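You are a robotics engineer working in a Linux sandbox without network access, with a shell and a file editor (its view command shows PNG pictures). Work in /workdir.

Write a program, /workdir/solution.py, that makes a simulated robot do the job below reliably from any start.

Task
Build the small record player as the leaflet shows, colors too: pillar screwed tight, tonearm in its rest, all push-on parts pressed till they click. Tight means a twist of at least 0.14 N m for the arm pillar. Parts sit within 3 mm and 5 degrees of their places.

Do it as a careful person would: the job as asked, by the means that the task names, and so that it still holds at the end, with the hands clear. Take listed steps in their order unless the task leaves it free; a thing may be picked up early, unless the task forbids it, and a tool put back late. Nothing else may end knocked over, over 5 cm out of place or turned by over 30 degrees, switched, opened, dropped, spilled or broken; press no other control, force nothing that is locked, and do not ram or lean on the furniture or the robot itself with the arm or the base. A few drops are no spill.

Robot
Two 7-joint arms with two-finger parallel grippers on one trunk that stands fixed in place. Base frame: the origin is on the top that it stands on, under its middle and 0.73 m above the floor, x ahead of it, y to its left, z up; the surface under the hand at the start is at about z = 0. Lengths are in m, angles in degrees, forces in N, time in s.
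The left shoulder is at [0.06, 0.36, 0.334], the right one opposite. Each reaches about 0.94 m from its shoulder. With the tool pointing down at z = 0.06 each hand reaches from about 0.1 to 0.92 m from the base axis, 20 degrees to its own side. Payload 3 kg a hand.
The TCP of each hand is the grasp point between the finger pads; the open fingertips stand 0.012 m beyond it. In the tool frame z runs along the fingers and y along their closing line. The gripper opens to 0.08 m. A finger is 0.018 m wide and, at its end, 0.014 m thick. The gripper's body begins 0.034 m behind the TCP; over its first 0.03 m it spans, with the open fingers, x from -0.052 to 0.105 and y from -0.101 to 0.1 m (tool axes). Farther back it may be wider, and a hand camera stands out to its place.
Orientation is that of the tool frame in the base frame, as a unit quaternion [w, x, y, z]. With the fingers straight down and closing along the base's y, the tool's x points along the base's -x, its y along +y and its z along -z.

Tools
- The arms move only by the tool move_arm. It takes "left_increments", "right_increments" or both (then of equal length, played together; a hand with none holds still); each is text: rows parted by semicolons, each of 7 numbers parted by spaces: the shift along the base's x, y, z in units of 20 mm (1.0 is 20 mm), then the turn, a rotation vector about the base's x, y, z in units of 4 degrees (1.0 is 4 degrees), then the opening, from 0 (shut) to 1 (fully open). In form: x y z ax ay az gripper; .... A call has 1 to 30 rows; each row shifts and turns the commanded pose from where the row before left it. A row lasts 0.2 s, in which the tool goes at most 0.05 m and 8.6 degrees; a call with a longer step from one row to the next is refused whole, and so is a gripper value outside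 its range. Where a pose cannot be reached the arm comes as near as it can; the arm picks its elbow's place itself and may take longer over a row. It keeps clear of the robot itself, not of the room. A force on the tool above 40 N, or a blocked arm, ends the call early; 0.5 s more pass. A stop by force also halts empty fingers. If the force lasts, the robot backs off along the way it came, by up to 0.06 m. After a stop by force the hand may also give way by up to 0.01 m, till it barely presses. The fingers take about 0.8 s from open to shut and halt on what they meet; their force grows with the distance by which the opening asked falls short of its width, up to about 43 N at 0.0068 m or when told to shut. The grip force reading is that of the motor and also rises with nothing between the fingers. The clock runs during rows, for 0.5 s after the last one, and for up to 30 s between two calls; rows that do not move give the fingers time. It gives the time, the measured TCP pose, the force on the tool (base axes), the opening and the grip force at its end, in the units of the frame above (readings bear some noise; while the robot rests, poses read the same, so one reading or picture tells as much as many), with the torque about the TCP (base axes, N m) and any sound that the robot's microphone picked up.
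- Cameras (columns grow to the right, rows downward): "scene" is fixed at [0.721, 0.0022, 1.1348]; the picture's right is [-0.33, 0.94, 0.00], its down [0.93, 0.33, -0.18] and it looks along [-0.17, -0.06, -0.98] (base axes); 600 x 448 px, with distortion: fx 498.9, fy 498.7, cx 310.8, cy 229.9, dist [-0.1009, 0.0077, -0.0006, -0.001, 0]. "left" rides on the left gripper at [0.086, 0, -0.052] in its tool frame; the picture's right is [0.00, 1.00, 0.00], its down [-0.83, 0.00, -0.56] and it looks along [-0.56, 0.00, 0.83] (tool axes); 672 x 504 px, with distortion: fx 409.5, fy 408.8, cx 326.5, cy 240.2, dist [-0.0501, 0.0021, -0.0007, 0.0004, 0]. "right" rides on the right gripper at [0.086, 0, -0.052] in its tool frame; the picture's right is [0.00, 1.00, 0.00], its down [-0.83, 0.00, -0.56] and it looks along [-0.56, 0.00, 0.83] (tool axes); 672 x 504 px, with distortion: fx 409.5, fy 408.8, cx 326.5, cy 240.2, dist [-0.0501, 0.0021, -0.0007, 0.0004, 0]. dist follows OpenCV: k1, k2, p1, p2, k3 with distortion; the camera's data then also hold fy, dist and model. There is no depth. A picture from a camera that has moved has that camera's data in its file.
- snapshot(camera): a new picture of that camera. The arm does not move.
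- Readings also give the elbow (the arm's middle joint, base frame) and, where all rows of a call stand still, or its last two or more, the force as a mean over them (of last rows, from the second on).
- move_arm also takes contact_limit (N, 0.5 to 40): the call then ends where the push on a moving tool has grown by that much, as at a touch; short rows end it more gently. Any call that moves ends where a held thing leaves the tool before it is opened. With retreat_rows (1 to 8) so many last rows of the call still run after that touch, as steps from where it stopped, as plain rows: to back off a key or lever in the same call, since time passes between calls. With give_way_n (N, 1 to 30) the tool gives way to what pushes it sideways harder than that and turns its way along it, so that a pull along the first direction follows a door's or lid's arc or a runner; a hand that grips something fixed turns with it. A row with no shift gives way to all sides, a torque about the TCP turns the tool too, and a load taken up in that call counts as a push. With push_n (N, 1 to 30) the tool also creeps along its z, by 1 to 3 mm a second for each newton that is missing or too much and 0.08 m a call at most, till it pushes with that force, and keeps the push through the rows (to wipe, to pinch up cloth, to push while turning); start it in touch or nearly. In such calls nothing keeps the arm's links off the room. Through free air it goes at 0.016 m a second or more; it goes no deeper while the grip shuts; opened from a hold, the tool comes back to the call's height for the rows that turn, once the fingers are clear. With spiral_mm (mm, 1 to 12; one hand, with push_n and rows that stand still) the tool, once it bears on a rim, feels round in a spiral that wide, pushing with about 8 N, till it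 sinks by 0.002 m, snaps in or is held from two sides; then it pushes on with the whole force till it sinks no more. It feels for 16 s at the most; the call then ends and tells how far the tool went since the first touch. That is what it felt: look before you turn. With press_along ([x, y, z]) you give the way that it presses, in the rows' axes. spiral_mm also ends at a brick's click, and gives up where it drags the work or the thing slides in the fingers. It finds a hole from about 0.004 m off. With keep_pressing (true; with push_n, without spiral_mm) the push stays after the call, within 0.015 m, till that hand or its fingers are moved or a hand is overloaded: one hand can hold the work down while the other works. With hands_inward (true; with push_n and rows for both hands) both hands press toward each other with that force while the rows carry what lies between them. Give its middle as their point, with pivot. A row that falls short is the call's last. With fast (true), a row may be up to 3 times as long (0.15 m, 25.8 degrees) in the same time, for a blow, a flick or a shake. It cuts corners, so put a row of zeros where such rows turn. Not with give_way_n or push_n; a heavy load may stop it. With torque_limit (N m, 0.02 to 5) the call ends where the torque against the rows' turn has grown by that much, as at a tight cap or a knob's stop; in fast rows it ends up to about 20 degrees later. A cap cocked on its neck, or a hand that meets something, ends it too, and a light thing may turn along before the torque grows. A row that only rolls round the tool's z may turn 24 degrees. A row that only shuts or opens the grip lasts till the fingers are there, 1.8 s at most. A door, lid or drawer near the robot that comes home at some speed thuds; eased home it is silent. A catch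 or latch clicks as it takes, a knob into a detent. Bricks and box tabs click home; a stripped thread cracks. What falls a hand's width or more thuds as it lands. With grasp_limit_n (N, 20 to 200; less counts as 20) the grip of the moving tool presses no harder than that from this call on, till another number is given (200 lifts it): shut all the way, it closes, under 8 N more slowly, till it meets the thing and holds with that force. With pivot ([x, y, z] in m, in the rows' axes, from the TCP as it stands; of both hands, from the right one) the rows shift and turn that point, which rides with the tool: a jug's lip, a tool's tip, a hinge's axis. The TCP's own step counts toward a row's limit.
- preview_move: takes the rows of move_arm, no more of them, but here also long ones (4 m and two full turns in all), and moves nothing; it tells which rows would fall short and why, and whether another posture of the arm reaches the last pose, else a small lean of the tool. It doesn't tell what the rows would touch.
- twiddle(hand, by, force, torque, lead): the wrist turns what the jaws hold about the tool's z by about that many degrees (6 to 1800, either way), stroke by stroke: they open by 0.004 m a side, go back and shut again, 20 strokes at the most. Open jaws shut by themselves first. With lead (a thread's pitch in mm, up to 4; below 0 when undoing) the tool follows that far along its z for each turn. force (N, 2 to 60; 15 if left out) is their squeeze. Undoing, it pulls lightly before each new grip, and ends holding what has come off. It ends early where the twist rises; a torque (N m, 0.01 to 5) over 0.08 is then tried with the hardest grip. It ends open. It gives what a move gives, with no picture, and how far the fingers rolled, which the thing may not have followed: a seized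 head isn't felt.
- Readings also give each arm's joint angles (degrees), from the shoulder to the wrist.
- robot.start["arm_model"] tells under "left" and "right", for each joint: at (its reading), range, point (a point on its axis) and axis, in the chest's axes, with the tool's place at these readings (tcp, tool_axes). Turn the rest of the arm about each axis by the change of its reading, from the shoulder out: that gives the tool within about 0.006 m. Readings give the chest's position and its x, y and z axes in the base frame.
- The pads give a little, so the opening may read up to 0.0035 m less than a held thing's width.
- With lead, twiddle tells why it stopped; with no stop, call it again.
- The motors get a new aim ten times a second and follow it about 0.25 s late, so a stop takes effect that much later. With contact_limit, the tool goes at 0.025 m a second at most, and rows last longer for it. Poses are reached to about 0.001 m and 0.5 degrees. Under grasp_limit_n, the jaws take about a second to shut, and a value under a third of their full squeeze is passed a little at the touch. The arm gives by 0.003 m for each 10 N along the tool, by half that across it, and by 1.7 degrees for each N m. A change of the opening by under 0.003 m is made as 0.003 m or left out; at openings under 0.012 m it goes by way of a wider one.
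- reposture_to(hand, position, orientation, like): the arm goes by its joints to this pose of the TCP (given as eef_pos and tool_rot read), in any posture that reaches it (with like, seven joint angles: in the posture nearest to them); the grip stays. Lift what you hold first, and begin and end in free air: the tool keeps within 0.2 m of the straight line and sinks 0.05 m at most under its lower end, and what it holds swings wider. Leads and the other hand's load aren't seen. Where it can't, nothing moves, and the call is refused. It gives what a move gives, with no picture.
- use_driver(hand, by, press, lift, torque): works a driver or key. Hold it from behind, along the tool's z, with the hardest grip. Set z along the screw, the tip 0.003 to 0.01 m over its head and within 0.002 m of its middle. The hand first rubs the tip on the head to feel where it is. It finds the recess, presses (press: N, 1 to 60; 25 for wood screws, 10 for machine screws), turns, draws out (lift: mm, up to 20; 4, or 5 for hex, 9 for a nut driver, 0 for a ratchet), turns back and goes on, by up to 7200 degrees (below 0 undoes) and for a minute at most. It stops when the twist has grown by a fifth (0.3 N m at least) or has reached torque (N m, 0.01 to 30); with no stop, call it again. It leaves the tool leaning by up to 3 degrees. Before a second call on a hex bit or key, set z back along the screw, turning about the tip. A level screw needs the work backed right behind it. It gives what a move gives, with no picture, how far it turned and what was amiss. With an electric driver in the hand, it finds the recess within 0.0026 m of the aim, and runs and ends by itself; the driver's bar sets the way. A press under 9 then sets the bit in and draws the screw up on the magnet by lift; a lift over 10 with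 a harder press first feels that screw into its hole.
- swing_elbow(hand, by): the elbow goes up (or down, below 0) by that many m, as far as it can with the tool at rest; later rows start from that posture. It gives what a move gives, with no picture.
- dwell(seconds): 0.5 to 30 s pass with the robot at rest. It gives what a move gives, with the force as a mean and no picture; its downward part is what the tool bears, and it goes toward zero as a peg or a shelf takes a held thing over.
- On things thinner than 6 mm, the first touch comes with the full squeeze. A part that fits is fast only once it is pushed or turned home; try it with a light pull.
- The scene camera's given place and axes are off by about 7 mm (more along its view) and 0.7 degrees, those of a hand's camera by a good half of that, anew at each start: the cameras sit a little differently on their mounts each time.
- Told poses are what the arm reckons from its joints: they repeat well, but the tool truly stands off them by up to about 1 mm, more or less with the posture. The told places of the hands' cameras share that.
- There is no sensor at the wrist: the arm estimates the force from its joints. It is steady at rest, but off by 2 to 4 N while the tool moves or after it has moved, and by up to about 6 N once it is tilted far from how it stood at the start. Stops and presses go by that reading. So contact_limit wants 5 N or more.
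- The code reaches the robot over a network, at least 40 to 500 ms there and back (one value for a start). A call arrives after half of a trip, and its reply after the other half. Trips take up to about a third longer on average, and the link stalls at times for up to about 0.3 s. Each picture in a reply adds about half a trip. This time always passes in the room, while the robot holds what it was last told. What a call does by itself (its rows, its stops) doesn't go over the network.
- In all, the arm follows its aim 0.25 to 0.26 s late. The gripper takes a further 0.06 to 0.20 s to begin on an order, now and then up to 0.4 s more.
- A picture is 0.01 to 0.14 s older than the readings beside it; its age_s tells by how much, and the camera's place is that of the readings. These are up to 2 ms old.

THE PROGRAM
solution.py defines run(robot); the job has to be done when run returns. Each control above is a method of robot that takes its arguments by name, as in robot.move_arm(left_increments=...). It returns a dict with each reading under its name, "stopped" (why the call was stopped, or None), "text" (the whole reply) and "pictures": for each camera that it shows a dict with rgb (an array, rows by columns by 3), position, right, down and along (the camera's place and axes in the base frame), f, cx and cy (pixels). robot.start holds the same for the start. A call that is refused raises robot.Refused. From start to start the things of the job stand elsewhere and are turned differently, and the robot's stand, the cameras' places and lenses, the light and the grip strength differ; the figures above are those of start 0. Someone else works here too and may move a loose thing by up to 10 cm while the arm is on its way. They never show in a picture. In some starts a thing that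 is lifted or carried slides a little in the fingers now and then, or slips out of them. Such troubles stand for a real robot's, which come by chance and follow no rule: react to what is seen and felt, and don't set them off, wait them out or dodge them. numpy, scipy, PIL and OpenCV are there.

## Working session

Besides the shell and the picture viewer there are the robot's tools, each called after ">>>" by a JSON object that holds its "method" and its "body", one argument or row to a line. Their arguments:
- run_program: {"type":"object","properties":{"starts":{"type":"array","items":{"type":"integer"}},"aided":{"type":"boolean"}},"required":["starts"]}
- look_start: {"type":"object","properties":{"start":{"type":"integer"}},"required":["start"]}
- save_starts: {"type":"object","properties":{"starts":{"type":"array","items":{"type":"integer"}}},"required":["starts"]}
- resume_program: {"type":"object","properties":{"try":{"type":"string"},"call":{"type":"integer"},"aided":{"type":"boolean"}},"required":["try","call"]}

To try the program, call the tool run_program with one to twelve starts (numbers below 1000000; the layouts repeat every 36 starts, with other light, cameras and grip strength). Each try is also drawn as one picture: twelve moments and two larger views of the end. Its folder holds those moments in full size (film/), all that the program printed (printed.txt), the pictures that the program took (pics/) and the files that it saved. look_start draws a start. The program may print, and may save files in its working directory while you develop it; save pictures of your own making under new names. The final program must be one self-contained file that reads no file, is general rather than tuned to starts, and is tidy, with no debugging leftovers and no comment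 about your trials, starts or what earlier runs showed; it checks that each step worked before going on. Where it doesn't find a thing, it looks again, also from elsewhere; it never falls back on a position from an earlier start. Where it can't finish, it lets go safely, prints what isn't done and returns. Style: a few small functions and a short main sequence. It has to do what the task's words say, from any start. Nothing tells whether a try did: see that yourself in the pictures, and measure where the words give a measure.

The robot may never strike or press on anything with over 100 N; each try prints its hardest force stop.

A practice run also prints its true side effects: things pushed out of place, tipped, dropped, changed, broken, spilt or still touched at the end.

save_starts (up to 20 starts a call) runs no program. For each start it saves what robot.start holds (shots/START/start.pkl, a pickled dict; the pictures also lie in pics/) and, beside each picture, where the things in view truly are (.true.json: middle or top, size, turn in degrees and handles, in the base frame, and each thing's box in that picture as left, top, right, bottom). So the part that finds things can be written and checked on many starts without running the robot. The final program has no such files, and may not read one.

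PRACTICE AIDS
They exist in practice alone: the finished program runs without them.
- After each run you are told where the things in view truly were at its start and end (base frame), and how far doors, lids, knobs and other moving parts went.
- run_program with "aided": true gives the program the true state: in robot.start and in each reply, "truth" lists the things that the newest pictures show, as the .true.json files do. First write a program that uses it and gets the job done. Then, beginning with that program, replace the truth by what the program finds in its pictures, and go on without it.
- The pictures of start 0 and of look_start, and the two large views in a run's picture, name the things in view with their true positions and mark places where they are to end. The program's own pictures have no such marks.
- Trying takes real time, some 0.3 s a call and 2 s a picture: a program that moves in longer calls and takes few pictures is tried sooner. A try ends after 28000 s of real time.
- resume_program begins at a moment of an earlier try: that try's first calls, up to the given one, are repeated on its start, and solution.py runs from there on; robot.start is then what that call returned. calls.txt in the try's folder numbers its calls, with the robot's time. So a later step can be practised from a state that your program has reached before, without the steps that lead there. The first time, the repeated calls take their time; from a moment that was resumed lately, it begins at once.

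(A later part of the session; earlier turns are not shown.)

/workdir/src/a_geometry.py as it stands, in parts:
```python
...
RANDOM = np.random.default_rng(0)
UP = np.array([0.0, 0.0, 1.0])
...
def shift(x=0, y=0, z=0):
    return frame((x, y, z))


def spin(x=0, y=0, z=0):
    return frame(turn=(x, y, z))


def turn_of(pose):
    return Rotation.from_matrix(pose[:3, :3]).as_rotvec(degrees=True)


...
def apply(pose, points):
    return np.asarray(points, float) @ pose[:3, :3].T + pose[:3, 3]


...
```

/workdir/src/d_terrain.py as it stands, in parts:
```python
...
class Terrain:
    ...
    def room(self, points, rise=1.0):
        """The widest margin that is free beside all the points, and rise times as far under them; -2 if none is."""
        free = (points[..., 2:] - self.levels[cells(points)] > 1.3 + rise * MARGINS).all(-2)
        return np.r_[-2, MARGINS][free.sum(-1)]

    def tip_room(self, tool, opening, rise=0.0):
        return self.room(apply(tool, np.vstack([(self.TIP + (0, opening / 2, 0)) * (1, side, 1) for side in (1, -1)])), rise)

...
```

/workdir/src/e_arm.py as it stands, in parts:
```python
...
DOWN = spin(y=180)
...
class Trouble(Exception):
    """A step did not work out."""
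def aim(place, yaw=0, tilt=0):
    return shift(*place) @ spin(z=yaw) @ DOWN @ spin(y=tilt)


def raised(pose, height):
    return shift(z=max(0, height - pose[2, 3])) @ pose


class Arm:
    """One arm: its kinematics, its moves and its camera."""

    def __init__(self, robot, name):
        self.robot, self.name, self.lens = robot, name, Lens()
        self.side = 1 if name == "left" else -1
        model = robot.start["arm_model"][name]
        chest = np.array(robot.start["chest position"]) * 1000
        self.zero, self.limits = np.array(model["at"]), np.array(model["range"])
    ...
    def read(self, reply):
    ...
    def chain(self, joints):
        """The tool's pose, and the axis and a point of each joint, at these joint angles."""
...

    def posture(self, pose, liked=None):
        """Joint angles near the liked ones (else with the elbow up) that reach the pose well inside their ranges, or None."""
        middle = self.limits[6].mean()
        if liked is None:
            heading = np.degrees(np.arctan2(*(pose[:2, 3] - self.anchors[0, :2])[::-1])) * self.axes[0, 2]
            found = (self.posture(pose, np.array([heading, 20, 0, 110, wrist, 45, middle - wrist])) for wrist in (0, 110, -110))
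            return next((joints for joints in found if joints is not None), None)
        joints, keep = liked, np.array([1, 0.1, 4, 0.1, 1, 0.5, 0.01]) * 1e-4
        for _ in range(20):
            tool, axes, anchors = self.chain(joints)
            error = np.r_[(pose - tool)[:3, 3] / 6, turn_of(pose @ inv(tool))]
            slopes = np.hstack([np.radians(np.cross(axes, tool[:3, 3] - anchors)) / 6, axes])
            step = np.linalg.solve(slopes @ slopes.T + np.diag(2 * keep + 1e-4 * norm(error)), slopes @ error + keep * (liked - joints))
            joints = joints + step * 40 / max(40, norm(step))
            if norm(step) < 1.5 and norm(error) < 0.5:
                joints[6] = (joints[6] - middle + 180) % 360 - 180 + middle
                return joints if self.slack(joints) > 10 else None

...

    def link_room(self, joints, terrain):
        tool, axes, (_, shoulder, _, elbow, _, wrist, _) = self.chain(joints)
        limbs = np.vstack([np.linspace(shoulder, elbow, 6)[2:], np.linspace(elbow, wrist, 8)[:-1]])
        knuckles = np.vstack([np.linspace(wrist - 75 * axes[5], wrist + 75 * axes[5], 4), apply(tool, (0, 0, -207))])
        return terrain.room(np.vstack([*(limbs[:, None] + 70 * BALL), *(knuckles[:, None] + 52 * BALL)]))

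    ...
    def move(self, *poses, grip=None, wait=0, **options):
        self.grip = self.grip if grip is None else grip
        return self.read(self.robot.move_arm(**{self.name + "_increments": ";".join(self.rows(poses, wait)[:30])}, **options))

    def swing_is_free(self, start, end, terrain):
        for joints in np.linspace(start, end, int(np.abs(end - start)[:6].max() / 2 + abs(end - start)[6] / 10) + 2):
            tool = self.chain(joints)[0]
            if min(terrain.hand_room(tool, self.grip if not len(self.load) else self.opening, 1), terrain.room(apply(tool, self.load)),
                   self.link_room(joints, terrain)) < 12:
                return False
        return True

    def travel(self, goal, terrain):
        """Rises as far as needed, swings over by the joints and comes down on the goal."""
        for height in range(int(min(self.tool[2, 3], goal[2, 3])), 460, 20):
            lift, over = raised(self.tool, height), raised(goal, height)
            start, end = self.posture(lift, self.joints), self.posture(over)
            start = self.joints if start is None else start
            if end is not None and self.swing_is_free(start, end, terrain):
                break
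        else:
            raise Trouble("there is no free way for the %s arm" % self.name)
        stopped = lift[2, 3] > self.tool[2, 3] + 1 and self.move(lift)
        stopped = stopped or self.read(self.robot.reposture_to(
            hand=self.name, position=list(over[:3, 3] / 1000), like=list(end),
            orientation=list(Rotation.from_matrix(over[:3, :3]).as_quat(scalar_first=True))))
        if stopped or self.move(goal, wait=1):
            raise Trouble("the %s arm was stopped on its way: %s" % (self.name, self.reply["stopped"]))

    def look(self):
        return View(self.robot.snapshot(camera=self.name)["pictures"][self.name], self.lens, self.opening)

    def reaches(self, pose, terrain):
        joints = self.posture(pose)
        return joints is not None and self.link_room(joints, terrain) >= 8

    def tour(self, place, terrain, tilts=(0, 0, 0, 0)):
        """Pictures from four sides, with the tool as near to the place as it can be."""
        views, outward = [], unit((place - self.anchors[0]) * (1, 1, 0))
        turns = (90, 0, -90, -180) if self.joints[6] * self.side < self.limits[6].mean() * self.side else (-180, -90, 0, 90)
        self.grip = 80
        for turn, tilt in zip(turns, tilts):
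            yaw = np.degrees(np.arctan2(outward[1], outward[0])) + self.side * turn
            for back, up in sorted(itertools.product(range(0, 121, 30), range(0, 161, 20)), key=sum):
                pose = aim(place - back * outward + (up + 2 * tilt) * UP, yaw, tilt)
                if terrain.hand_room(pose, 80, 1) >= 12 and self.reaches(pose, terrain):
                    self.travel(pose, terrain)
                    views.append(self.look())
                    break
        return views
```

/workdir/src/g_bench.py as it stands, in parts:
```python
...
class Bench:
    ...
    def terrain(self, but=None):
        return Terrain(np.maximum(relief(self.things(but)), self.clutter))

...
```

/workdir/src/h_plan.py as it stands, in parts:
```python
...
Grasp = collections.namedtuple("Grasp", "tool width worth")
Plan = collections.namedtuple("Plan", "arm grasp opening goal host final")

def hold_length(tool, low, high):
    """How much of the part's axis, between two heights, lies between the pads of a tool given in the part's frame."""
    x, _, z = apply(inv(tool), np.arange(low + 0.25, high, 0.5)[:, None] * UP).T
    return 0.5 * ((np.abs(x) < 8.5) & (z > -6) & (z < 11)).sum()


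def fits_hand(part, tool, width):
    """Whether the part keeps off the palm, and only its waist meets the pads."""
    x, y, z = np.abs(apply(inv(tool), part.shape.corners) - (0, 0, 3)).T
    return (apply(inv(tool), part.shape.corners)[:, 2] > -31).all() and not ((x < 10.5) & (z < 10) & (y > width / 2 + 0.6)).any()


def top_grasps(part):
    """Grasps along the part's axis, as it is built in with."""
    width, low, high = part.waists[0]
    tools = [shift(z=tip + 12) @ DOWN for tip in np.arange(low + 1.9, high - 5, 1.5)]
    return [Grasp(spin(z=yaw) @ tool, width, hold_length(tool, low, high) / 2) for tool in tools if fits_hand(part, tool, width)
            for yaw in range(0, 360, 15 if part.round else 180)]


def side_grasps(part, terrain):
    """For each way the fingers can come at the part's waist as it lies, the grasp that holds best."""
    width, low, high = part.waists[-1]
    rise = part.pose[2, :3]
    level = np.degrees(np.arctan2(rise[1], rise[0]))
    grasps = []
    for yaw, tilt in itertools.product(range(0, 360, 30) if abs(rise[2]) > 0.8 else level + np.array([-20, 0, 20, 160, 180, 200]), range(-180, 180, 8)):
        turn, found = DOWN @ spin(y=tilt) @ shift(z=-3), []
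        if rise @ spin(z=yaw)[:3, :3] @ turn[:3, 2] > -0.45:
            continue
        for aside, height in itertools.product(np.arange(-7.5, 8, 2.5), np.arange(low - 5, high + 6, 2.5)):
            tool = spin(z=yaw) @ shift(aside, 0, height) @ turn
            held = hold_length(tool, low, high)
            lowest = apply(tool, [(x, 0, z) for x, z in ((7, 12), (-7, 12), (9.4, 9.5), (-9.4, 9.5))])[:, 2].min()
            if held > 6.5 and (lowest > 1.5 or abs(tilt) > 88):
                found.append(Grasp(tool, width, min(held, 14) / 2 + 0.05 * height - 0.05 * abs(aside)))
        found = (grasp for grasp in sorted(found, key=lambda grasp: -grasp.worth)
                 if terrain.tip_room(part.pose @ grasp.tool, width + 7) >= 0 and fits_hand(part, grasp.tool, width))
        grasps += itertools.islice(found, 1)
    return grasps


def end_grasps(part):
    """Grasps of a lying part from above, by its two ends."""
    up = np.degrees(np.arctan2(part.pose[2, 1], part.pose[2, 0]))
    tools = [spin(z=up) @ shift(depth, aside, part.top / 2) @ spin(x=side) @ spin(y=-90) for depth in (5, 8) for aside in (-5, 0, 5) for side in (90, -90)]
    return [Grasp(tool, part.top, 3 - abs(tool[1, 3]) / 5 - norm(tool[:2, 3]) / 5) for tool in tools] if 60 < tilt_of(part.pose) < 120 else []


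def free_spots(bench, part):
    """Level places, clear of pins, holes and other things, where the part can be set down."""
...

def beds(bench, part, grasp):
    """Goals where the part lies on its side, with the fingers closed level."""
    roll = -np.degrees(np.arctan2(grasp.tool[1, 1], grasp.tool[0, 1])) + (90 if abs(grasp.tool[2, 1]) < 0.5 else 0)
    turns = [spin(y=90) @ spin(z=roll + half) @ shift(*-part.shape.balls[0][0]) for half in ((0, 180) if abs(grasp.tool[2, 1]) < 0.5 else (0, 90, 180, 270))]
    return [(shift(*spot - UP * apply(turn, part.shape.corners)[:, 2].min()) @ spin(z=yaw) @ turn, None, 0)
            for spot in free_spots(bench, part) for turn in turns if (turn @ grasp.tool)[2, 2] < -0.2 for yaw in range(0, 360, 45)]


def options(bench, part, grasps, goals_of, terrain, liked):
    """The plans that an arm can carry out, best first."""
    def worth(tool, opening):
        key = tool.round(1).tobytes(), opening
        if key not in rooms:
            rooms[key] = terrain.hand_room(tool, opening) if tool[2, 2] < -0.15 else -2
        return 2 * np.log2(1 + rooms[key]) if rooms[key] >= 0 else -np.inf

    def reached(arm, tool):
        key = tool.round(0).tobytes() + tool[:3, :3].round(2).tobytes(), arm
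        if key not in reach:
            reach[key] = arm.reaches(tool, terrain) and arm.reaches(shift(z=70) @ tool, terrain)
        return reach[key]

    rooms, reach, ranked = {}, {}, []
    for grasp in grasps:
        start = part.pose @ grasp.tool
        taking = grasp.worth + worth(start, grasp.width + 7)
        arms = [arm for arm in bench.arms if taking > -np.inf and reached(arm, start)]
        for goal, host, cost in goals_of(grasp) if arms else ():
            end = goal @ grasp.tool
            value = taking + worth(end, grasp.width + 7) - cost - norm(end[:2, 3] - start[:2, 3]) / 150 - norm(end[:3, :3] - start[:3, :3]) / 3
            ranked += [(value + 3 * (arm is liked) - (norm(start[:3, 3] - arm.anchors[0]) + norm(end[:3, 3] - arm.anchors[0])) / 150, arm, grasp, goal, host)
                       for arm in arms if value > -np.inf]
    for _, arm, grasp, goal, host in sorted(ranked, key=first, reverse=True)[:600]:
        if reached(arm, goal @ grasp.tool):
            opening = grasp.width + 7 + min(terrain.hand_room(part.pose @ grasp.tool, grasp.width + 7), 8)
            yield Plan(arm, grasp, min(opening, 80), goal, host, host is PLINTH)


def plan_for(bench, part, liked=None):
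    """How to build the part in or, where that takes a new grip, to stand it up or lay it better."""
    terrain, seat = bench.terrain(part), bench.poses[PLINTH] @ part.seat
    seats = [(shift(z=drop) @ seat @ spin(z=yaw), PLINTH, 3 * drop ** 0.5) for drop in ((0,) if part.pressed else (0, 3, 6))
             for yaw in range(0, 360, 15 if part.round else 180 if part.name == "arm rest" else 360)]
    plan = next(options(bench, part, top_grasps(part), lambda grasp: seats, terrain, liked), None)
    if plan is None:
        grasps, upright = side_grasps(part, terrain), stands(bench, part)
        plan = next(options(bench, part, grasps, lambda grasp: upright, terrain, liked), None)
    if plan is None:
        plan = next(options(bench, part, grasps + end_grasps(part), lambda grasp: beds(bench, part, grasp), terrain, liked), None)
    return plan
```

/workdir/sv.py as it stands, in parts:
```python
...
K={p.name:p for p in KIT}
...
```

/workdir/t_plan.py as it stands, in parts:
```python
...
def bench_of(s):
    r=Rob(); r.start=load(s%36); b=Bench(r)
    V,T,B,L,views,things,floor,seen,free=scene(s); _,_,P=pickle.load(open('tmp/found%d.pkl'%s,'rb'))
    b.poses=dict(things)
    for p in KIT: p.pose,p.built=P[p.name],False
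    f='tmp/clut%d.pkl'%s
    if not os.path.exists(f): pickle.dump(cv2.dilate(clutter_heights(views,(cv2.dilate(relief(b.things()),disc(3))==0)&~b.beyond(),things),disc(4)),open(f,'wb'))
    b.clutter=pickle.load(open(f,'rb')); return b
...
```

```bash
cd /workdir && export OMP_NUM_THREADS=1 OPENBLAS_NUM_THREADS=1; python - <<'EOF'
s=open('src/e_arm.py').read()
a=s.index("    def posture("); b=s.index("    def link_room")
s=s[:a]+'''    def posture(self, pose, liked):
        """Joint angles near the liked ones that reach the pose well inside their ranges, or None."""
        joints, keep, middle = liked, np.array([1, 0.1, 4, 0.1, 1, 0.5, 0.01]) * 1e-4, self.limits[6].mean()
        for _ in range(20):
            tool, axes, anchors = self.chain(joints)
            error = np.r_[(pose - tool)[:3, 3] / 6, turn_of(pose @ inv(tool))]
            slopes = np.hstack([np.radians(np.cross(axes, tool[:3, 3] - anchors)) / 6, axes])
            step = np.linalg.solve(slopes @ slopes.T + np.diag(2 * keep + 1e-4 * norm(error)), slopes @ error + keep * (liked - joints))
            joints = joints + step * 40 / max(40, norm(step))
            if norm(step) < 1.5 and norm(error) < 0.5:
                joints[6] = (joints[6] - middle + 180) % 360 - 180 + middle
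                inside = (joints > self.limits[:, 0] + (10, 10, 10, 34, 10, 8, 10)) & (joints < self.limits[:, 1] - (10, 10, 10, 4, 10, 10, 10))
                return joints if inside.all() else None

    def column(self, pose, joints):
        """The (pose, joint angles) that the tool passes as it rises from the pose, for as long as it can."""
        while joints is not None and pose[2, 3] < 480:
            yield pose, joints
            pose, last = shift(z=20) @ pose, joints
            joints = self.posture(pose, last)
            joints = None if joints is None or np.abs(joints - last).max() > 25 else joints

    def reaching(self, pose, terrain, rise=0):
        """Joint angles, with the elbow up, in which the tool is at the pose and can rise from it; or None."""
        heading = np.degrees(np.arctan2(*(pose[:2, 3] - self.anchors[0, :2])[::-1])) * self.axes[0, 2]
        for wrist in (0, 110, -110):
            joints = self.posture(pose, np.array([heading, 20, 0, 110, wrist, 45, self.limits[6].mean() - wrist]))
            if any(over[2, 3] >= pose[2, 3] + rise for over, _ in self.column(pose, joints)) and self.link_room(joints, terrain) >= 8:
                return joints

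'''+s[b:]
a=s.index("    def travel("); b=s.index("    def look")
s=s[:a]+'''    def travel(self, goal, terrain, above=0):
        """Rises as far as needed, swings over by the joints and comes down to so far above the goal."""
        starts = list(self.column(self.tool, self.joints))
        ends = [end for end in self.column(goal, self.reaching(goal, terrain, above)) if end[0][2, 3] >= goal[2, 3] + above]
        for height in range(0, 480, 20) if ends else ():
            (lift, start), (over, end) = (min(column, key=lambda pair: abs(pair[0][2, 3] - height)) for column in (starts, ends))
            if height > min(starts[0][0][2, 3], ends[0][0][2, 3]) - 20 and self.swing_is_free(start, end, terrain):
                break
        else:
            raise Trouble("there is no free way for the %s arm" % self.name)
        stopped = (lift is not starts[0][0] or self.grip > self.opening + 4) and self.move(lift)
        stopped = stopped or self.read(self.robot.reposture_to(
            hand=self.name, position=list(over[:3, 3] / 1000), like=list(end),
            orientation=list(Rotation.from_matrix(over[:3, :3]).as_quat(scalar_first=True))))
        if stopped or self.move(shift(z=above) @ goal, wait=1):
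            raise Trouble("the %s arm was stopped on its way: %s" % (self.name, self.reply["stopped"]))

'''+s[b:]
a=s.index("    def reaches"); b=s.index("    def tour")
s=s[:a]+s[b:].replace("self.reaches(pose, terrain)","self.reaching(pose, terrain) is not None")
a=s.index("def raised"); b=s.index("class Arm")
s=s[:a]+s[b:]
open('src/e_arm.py','w').write(s)
s=open('src/h_plan.py').read()
s=s.replace("arm.reaches(tool, terrain) and arm.reaches(shift(z=70) @ tool, terrain)","arm.reaching(tool, terrain, 60) is not None")
s=s.replace('''    tools = [shift(z=tip + 12) @ DOWN for tip in np.arange(low + 1.9, high - 5, 1.5)]
    return [Grasp(spin(z=yaw) @ tool, width, hold_length(tool, low, high) / 2) for tool''','''    tools = [shift(aside, 0, tip + 12) @ DOWN for tip in np.arange(low + 1.9, high - 5, 1.5)
             for aside in ((0,) if part.top > 50 or part.name == "tonearm" else (0, -3.5, 3.5))]
    return [Grasp(spin(z=yaw) @ tool, width, hold_length(tool, low, high) / 2 - abs(tool[0, 3]) * 1.5) for tool''')
a=s.index("def beds"); b=s.index("def options")
s=s[:a]+'''def beds(bench, part, grasp, spots, terrain):
    """Goals where the part lies on its side, best with room for a hand to lean far over its top."""
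    across = abs(grasp.tool[2, 1]) < 0.5
    roll = -np.degrees(np.arctan2(*grasp.tool[1::-1, 1 if across else 0]))
    turns = [spin(y=90) @ spin(z=roll + side) @ shift(*-part.shape.balls[0][0]) for side in (90, -90)]
    for turn, spot, yaw in itertools.product([turn for turn in turns if (turn @ grasp.tool)[2, 2] < -0.2], spots, range(0, 360, 45)):
        goal = shift(*spot - UP * apply(turn, part.shape.corners)[:, 2].min()) @ spin(z=yaw) @ turn
        yield goal, None, 15 * (terrain.room(apply(aim(spot + UP * 8, yaw, 64), terrain.BODY)) < 8) + RANDOM.uniform(0, 2)


'''+s[b:]
s=s.replace("        plan = next(options(bench, part, grasps + end_grasps(part), lambda grasp: beds(bench, part, grasp), terrain, liked), None)","        spots = free_spots(bench, part)\n        plan = next(options(bench, part, grasps + end_grasps(part), lambda grasp: beds(bench, part, grasp, spots, terrain), terrain, liked), None)")
open('src/h_plan.py','w').write(s)
EOF
cat > t_p2.py <<'EOF'
from t_plan import *
b=bench_of(36); L,R=b.arms; ter=b.terrain(K['platter'])
for x in (280,320,356,389):
  for yaw in (0,90):
    P=aim((x,-350,25),yaw); j=R.reaching(P,ter,60)
    print(x,j,None if j is None else (R.chain(j)[2][3],[int(p[2,3]) for p,_ in R.column(P,j)][-1]))
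EOF
python t_p2.py; timeout 500 python t_plan.py 36; cat tmp/find.log
```

```text
280 None None
280 None None
320 None None
320 None None
356 None None
356 None None
389 [  2.08  15.33   0.06 165.33   1.63  -0.65   0.51] (array([ 222.95, -353.78,  616.97]), 465)
389 [  1.37  15.33  -0.07 165.33  -1.55  -0.65 -87.14] (array([ 223.02, -356.  ,  616.97]), 465)
36 94s  [bush 0: r=0>0 r8,0] [pulley 90: r_1>1 r6,22 r|54>36 r22,22 r=0>0 r22,6] [wheel 0: r=0>0 r22,8] [cap 0: NONE] [platter 0: r=0>0 r22,12] [weight 0: r=0>0 r22,14] [rest 89: l_0>0 r0,4 l|61>28 r12,22 r=0>0 r22,6] [pillar 89: l|29>59 r6,22 l=0>0 r22,22] [tonearm 0: l=0>0 r6,8] [counterweight 0: l=0>0 r22,8] [cap 0: l=0>0 r22,8] [speaker 35: l=35>0 r2,6] [knob 0: l=0>0 r8,8] [knob 0: l=0>0 r22,6] [grille 12: l=12>0 r22,4]
37 57s 
36 74s 
38 63s 
39 86s 
40 93s 
41 82s 
42 55s 
43 68s 
44 79s 
45 65s 
```

```bash
cd /workdir && export OMP_NUM_THREADS=1 OPENBLAS_NUM_THREADS=1; python - <<'EOF'
s=open('src/h_plan.py').read()
a=s.index("def side_grasps"); b=s.index("def end_grasps")
s=s[:a]+'''def side_grasps(part, terrain):
    """For each way the fingers can come at the part's waist as it lies, the grasp that holds best."""
    (width, low, high), rise, grasps = part.waists[-1], part.pose[2, :3], []
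    level = np.degrees(np.arctan2(rise[1], rise[0]) if abs(rise[2]) < 0.99 else np.arctan2(part.pose[0, 1], part.pose[0, 0]))
    for tilt in range(-180, 180, 6):
        tools = [shift(aside, 0, height) @ DOWN @ spin(y=tilt) @ shift(z=-3)
                 for aside, height in itertools.product(np.arange(-8, 9, 2), np.arange(low - 5, high + 7, 1.5))]
        held = [(min(hold_length(tool, low, high), 14) / 2, tool) for tool in tools if abs(tilt) > 80 or apply(tool, TIPS)[:, 2].min() > 1.6]
        held = sorted([(length + 0.05 * (tool[2, 3] - abs(tool[0, 3])), tool) for length, tool in held if length >= 2.5], key=first, reverse=True)
        for yaw in level + np.array(range(0, 360, 30) if abs(rise[2]) > 0.7 else (-20, 0, 20, 160, 180, 200)):
            turned = (Grasp(spin(z=yaw) @ tool, width, worth) for worth, tool in held if rise @ spin(z=yaw)[:3, :3] @ tool[:3, 2] < -0.3)
            grasps += itertools.islice((grasp for grasp in turned if terrain.tip_room(part.pose @ grasp.tool, width + 7) >= 0
                                        and fits_hand(part, grasp.tool, width)), 1)
    return grasps


'''+s[b:]
s=s.replace('''Plan = coll''','''TIPS = [(7, 0, 12), (-7, 0, 12), (9.4, 0, 9.5), (-9.4, 0, 9.5)]
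Plan = coll''')
open('src/h_plan.py','w').write(s)
s=open('src/e_arm.py').read().replace("(10, 10, 10, 4, 10, 10, 10)","(10, 10, 10, 3, 10, 10, 10)"); open('src/e_arm.py','w').write(s)
EOF
timeout 560 python t_plan.py 36 37 38 39; cat tmp/find.log | tail -n +11
```

```text
36 143s  [pulley 90: r_17>17 r22,22 r|36>54 r22,22] [cap 0: NONE] [rest 89: l_0>0 r0,4 l|65>24 r12,22] [pillar 89: l|29>59 r6,22]
37 150s  [pulley 162: NONE] [platter 4: r|7>6 r22,22] [rest 109: l_24>35 r2,12 l|54>36 r22,22] [pillar 89: r_20>0 r12,14 r|42>48 r12,22]
39 171s  [pulley 89: r|11>77 r0,2] [rest 87: r_2>0 r8,4 l|54>36 r14,22] [pillar 89: r_0>0 r8,6 l|47>42 r12,22]
38 191s  [pulley 89: r|17>71 r2,6] [rest 89: l_0>0 r6,22 l|59>30 r12,22] [pillar 90: r_11>11 r12,12 l|48>42 r12,22] [speaker 62: l_39>6 r6,22 l|40>54 r6,6]
47 44s 
46 74s 
48 68s 
49 69s  [motor pulley d1 tilt 72/100 m1.00]
50 87s 
51 85s 
53 70s 
52 88s 
54 101s 
```

```bash
cd /workdir; ls; wc -l src/*; tail -40 tmp/find.log
```

```text
cal1.py
dev.py
exp1.py
exp2.py
exphead.py
explib.py
m1.py
meas.py
pics
runs
shots
solution.py
src
start0
sv.py
t_cal.py
t_clut.py
t_col.py
t_cream.py
t_find.py
t_find2.py
t_ik.py
t_ik2.py
t_leaf.py
t_p2.py
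t_peak.py
t_plan.py
t_prof.py
t_rest.py
t_show.py
tmp
tools.py
  119 src/a_geometry.py
   69 src/b_kit.py
  173 src/c_vision.py
   47 src/d_terrain.py
  142 src/e_arm.py
  201 src/f_search.py
  100 src/g_bench.py
  125 src/h_plan.py
  976 total
37 57s 
36 74s 
38 63s 
39 86s 
40 93s 
41 82s 
42 55s 
43 68s 
44 79s 
45 65s 
47 44s 
46 74s 
48 68s 
49 69s  [motor pulley d1 tilt 72/100 m1.00]
50 87s 
51 85s 
53 70s 
52 88s 
54 101s 
55 97s 
56 32s 
```

```bash
cd /workdir; cat src/a_geometry.py src/b_kit.py
```

```text
"""Builds the small record player of the leaflet.  Lengths are in mm, angles in degrees, poses are 4 x 4 frames."""
import collections
import itertools

import cv2
import numpy as np
from numpy.linalg import inv, norm
from scipy.spatial import ConvexHull
from scipy.spatial.transform import Rotation

RANDOM = np.random.default_rng(0)
UP = np.array([0.0, 0.0, 1.0])


# ---------------------------------------------------------------- frames and shapes

def frame(place=(0, 0, 0), turn=(0, 0, 0)):
    result = np.eye(4)
    result[:3, :3] = cv2.Rodrigues(np.radians(np.array(turn, float)))[0]
    result[:3, 3] = place
    return result


def shift(x=0, y=0, z=0):
    return frame((x, y, z))


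def spin(x=0, y=0, z=0):
    return frame(turn=(x, y, z))


def turn_of(pose):
    return Rotation.from_matrix(pose[:3, :3]).as_rotvec(degrees=True)


def tilt_of(pose):
    return np.degrees(np.arccos(np.clip(pose[2, 2], -1, 1)))


def apply(pose, points):
    return np.asarray(points, float) @ pose[:3, :3].T + pose[:3, 3]


def unit(vectors):
    return vectors / (norm(vectors, axis=-1, keepdims=True) + 1e-12)


def nudged(pose, step, about):
    """The pose shifted by step[:3] and turned by step[3:] about a point, in base axes."""
    return frame(about + step[:3], step[3:]) @ shift(*-about) @ pose


def lathe(colour, *rings, at=np.eye(4)):
    """A convex round solid from (radius, height) pairs."""
    sides = 4 * int(np.clip(max(r for r, _ in rings) * 0.7, 5, 24))
    angles = np.arange(sides) * 2 * np.pi / sides
    return colour, apply(at, [(r * np.cos(a), r * np.sin(a), z) for r, z in rings for a in angles])


def rod(colour, radius, low, high, at=np.eye(4)):
    return lathe(colour, (radius, low), (radius, high), at=at)


def spot(colour, radius, height, at=np.eye(4)):
    """A disc drawn on a face: the mouth of a hole, or an inlay."""
    return rod(colour, radius, height - 0.05, height + 0.05, at)


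def box(colour, xs, ys, zs, at=np.eye(4)):
    return colour, apply(at, list(itertools.product(xs, ys, zs)))


def thinned(points, cell):
    """Indices of about one point in each cube of that size."""
    return np.unique(np.floor(points / cell), axis=0, return_index=True)[1]


class Shape:
    """A union of coloured convex solids, with samples of its edges and of its skin.

    A solid without a colour ("") is judged by its edges alone, and one with None only hides what is behind it."""

    def __init__(self, *solids, spacing=2.5):
        self.solids, self.planes, edges, skin, colours = solids, [], [], np.zeros((0, 2, 3)), np.array([], str)
        for colour, corners in solids:
            hull = ConvexHull(corners)
            normals, triangles = hull.equations[:, :3], corners[hull.simplices]
            self.planes.append(np.unique(hull.equations.round(5), axis=0))
            for face, k in np.argwhere(hull.neighbors > np.arange(len(normals))[:, None]):
                one, two = normals[face], normals[hull.neighbors[face, k]]
                a, b = np.delete(triangles[face], k, axis=0)
                if colour is not None and one @ two < 0.99999 and norm(b - a) > 0.3:
                    count = max(1, round(norm(b - a) / spacing))
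                    edges += [(a + (b - a) * (i + 0.5) / count, (b - a) / count, one, two) for i in range(count)]
            areas = norm(np.cross(*(triangles[:, 1:] - triangles[:, :1]).transpose(1, 0, 2)), axis=1)
            faces = RANDOM.choice(len(areas), int(hull.area / spacing ** 2) + 1, p=areas / areas.sum())
            spots = np.einsum("nk,nkd->nd", RANDOM.dirichlet((1, 1, 1), len(faces)), triangles[faces])
            bare = (skin[:, 0] @ self.planes[-1][:, :3].T + self.planes[-1][:, 3]).max(1) > 0.3
            skin = np.vstack([skin[bare], np.stack([spots, normals[faces]], 1)])
            colours = np.r_[colours[bare], [colour or ""] * len(faces)]
        order = RANDOM.permutation(len(skin))
        self.edges, self.skin, self.colours = np.array(edges), skin[order], colours[order]
        self.points = np.vstack([self.edges[:, 0], self.skin[:, 0]])
        self.corners = self.edges[thinned(self.edges[:, 0], spacing * 1.5), 0]
        self.middle = (self.points.min(0) + self.points.max(0)) / 2
        self.reach = norm(self.points - self.middle, axis=1).max()
        self.balls = [(corners.mean(0), norm(corners - corners.mean(0), axis=1).max()) for _, corners in solids]

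    def entry(self, starts, rays):
        """How far along its ray each start enters the shape, in lengths of that ray; infinite where it misses."""
        first, ways = np.full(len(starts), np.inf), unit(rays)
        for planes, (centre, radius) in zip(self.planes, self.balls):
            near = ((centre - starts) ** 2).sum(1) - ((centre - starts) * ways).sum(1) ** 2 < radius ** 2
            if near.any():
                rate = rays[near] @ planes[:, :3].T + 1e-9
                crossing = -(starts[near] @ planes[:, :3].T + planes[:, 3] + 0.1) / rate
                enter, leave = np.where(rate < 0, crossing, 0).max(1), np.where(rate > 0, crossing, np.inf).min(1)
                first[near] = np.minimum(first[near], np.where(enter < leave, enter, np.inf))
        return first


# ---------------------------------------------------------------- the kit and the gripper

def pin(radius, low, high, at=np.eye(4)):
    return lathe("steel", (radius, low), (radius, high - 1), (radius - 0.8, high), at=at)


def tine(side):
    return "black", np.array([(x, side * y, z) for x in (-4.8, 4.8) for y, z in ((4.6, 46), (9.5, 46), (9.5, 56), (7.6, 56), (4.6, 52))])


class Part:
    """A part of the kit.  Its frame has z along its axis, up when built in, and its origin at its foot.

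    The first solid is the one to search for; the waist (width, from, to) is where the fingers take it."""

    def __init__(self, name, seat, waists, *solids, bores=(0, 0), lies=(0, 90, 180), pressed=False):
        self.name, self.seat, self.bores, self.lies, self.pressed = name, seat, bores, lies, pressed
        self.waists = np.reshape(waists, (-1, 3))
        self.top = max(float(corners[:, 2].max()) for _, corners in solids if norm(corners[:, :2].mean(0)) < 1)
        mouths = [spot("", radius, height) for radius, height in zip(bores, (0, self.top)) if radius]
        self.shape = Shape(*solids, *mouths, spacing=np.clip(max(np.ptp(c, axis=0).max() for _, c in solids) / 16, 1.5, 4))
        self.round = all(norm(corners[:, :2].mean(0)) < 1 for _, corners in solids)
        self.pose, self.built = None, False


SPINDLE, MOTOR, IDLER, STUD = shift(0, -72), shift(-54, -100.6), shift(-61.55, -72.1), shift(-55, 56)
SOCKET, WELL, SPEED, VOLUME = shift(20, 56), shift(-40, 125), shift(55, 97), shift(55, 143)
PLINTH = Shape(box("teal", (-100, 100), (-170, 170), (-12, 0)), box(None, (-99, 99), (-169, 169), (-36, -12)),
               spot("", 5.25, 0, SOCKET), spot("", 18.5, 0, WELL), pin(3.9, 0, 62, SPINDLE), pin(2.45, 0, 14, MOTOR),
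               pin(2.95, 0, 16, IDLER), pin(3.95, 0, 12, STUD), pin(2.95, 0, 13, SPEED), pin(2.95, 0, 13, VOLUME), spacing=3)
BOARD = Shape(box("board", (-170, 199), (-400, 400), (-45, -36)), spacing=10)
JIG = Shape(box("wood", (-20, 20), (-20, 20), (-14, 0)), spot("", 5.7, 0))
LEAFLET = Shape(box("white", (-4, 0), (-212, 212), (0, 303), spin(y=-30)), spacing=10)

KIT = [
    Part("bearing bush", SPINDLE, (22, 0, 22), rod("white", 11, 0, 22), bores=(4.1, 4.1), lies=(0, 90)),
    Part("motor pulley", MOTOR, (14, 0, 18), rod("brass", 7, 0, 18), bores=(3, 0), pressed=True),
    Part("idler wheel", IDLER, (42, 1, 8.5), rod("red", 21.1, 1, 8.3), rod("steel", 15.8, 0, 9), bores=(3.1, 3.1), lies=(0,)),
    Part("idler cap", IDLER @ shift(z=9), (16, 0, 10), rod("yellow", 8, 0, 10), bores=(3.3, 0), pressed=True),
    Part("platter", SPINDLE @ shift(z=4), (34.5, 23, 44), rod("black", 85, 21, 22.5), rod("", 87.6, 0, 21.5),
         rod("", 17.2, 22, 44.2), spot("steel", 17, 44.2), bores=(0, 4.1), lies=(0,)),
    Part("record weight", SPINDLE @ shift(z=48), (46, 0, 18), rod("brass", 23, 0, 18), bores=(4.1, 4.1), lies=(0, 90)),
    Part("arm rest", SOCKET @ shift(z=-12), ((19, 38, 56), (16, 14, 45)), rod("black", 7.9, 12, 46), lathe("black", (4, 0), (4.9, 1), (4.9, 12)),
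         tine(1), tine(-1), lies=(0, 90), pressed=True),
    Part("arm pillar", STUD, (26, 0, 30), rod("black", 12.9, 0, 30), pin(2.45, 30, 55.3), bores=(4.6, 0), lies=(0, 90)),
    Part("tonearm", STUD @ shift(z=30), (20, 0, 16), box("red", (102, 128), (-7.5, 7.5), (0, 13)), rod("steel", 10, 0, 16),
         rod("steel", 3.9, 9, 102, shift(z=8) @ spin(y=90)), box("steel", (-42, -7), (-7, 7), (0, 5)), pin(2.9, 5, 21, shift(-32)),
         bores=(2.7, 2.7), lies=(0,)),
    Part("counterweight", STUD @ shift(-32, 0, 35), (18.5, 0, 13), rod("steel", 9.2, 0, 13), bores=(3, 3), lies=(0, 90), pressed=True),
    Part("pivot cap", STUD @ shift(z=46), (16, 0, 13), rod("blue", 7.9, 0, 13), bores=(3, 0), pressed=True),
    Part("speaker", WELL @ shift(z=-14), (50, 14, 26), rod("", 25, 14, 25.5), rod("", 17.8, 0, 14), spot("black", 22.9, 25.5),
         lies=(0, 62, 180)),
    Part("orange knob", VOLUME, (24, 0, 20), rod("orange", 11.7, 0, 20), bores=(3.3, 0), pressed=True),
    Part("white knob", SPEED, (24, 0, 20), rod("white", 11.7, 0, 20), bores=(3.3, 0), pressed=True),
    Part("grille", WELL, (58, 0, 18), rod("cream", 29, 0, 18), spot("", 22.85, 18), spot("", 3.15, 18), spot("", 25.5, 0), pressed=True),
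]

MOUNT = frame((86.4, 0, -52)) @ spin(y=-34.2) @ spin(z=90)
FINGER = Shape(box("", (-9.4, 9.4), (0, 14), (-6, 9.5)), box("", (-7, 7), (0, 14), (9.5, 12)),
               ("", np.array([(x, y, z) for x in (-10, 10) for y, z in ((8, -6), (14, -6), (18, -34), (27, -34))], float)), spacing=3)
HAND = Shape(("", np.array([(x * wide, y, z) for x in (-1, 1) for y in (-102, 102) for wide, z in ((21, -34), (28, -100))], float)),
             box("", (-53, -20), (-19, 19), (-90, -47)), box("", (20, 85), (-14, 14), (-90, -60)),
             box("", (-15, 15), (-15, 15), (-32, -2), MOUNT), rod("", 48, -170, -103), box("", (-25, 25), (0, 95), (-150, -108)))


def fingers(tool, opening):
    return [(FINGER, tool @ spin(z=side) @ shift(y=opening / 2)) for side in (0, 180)]
```

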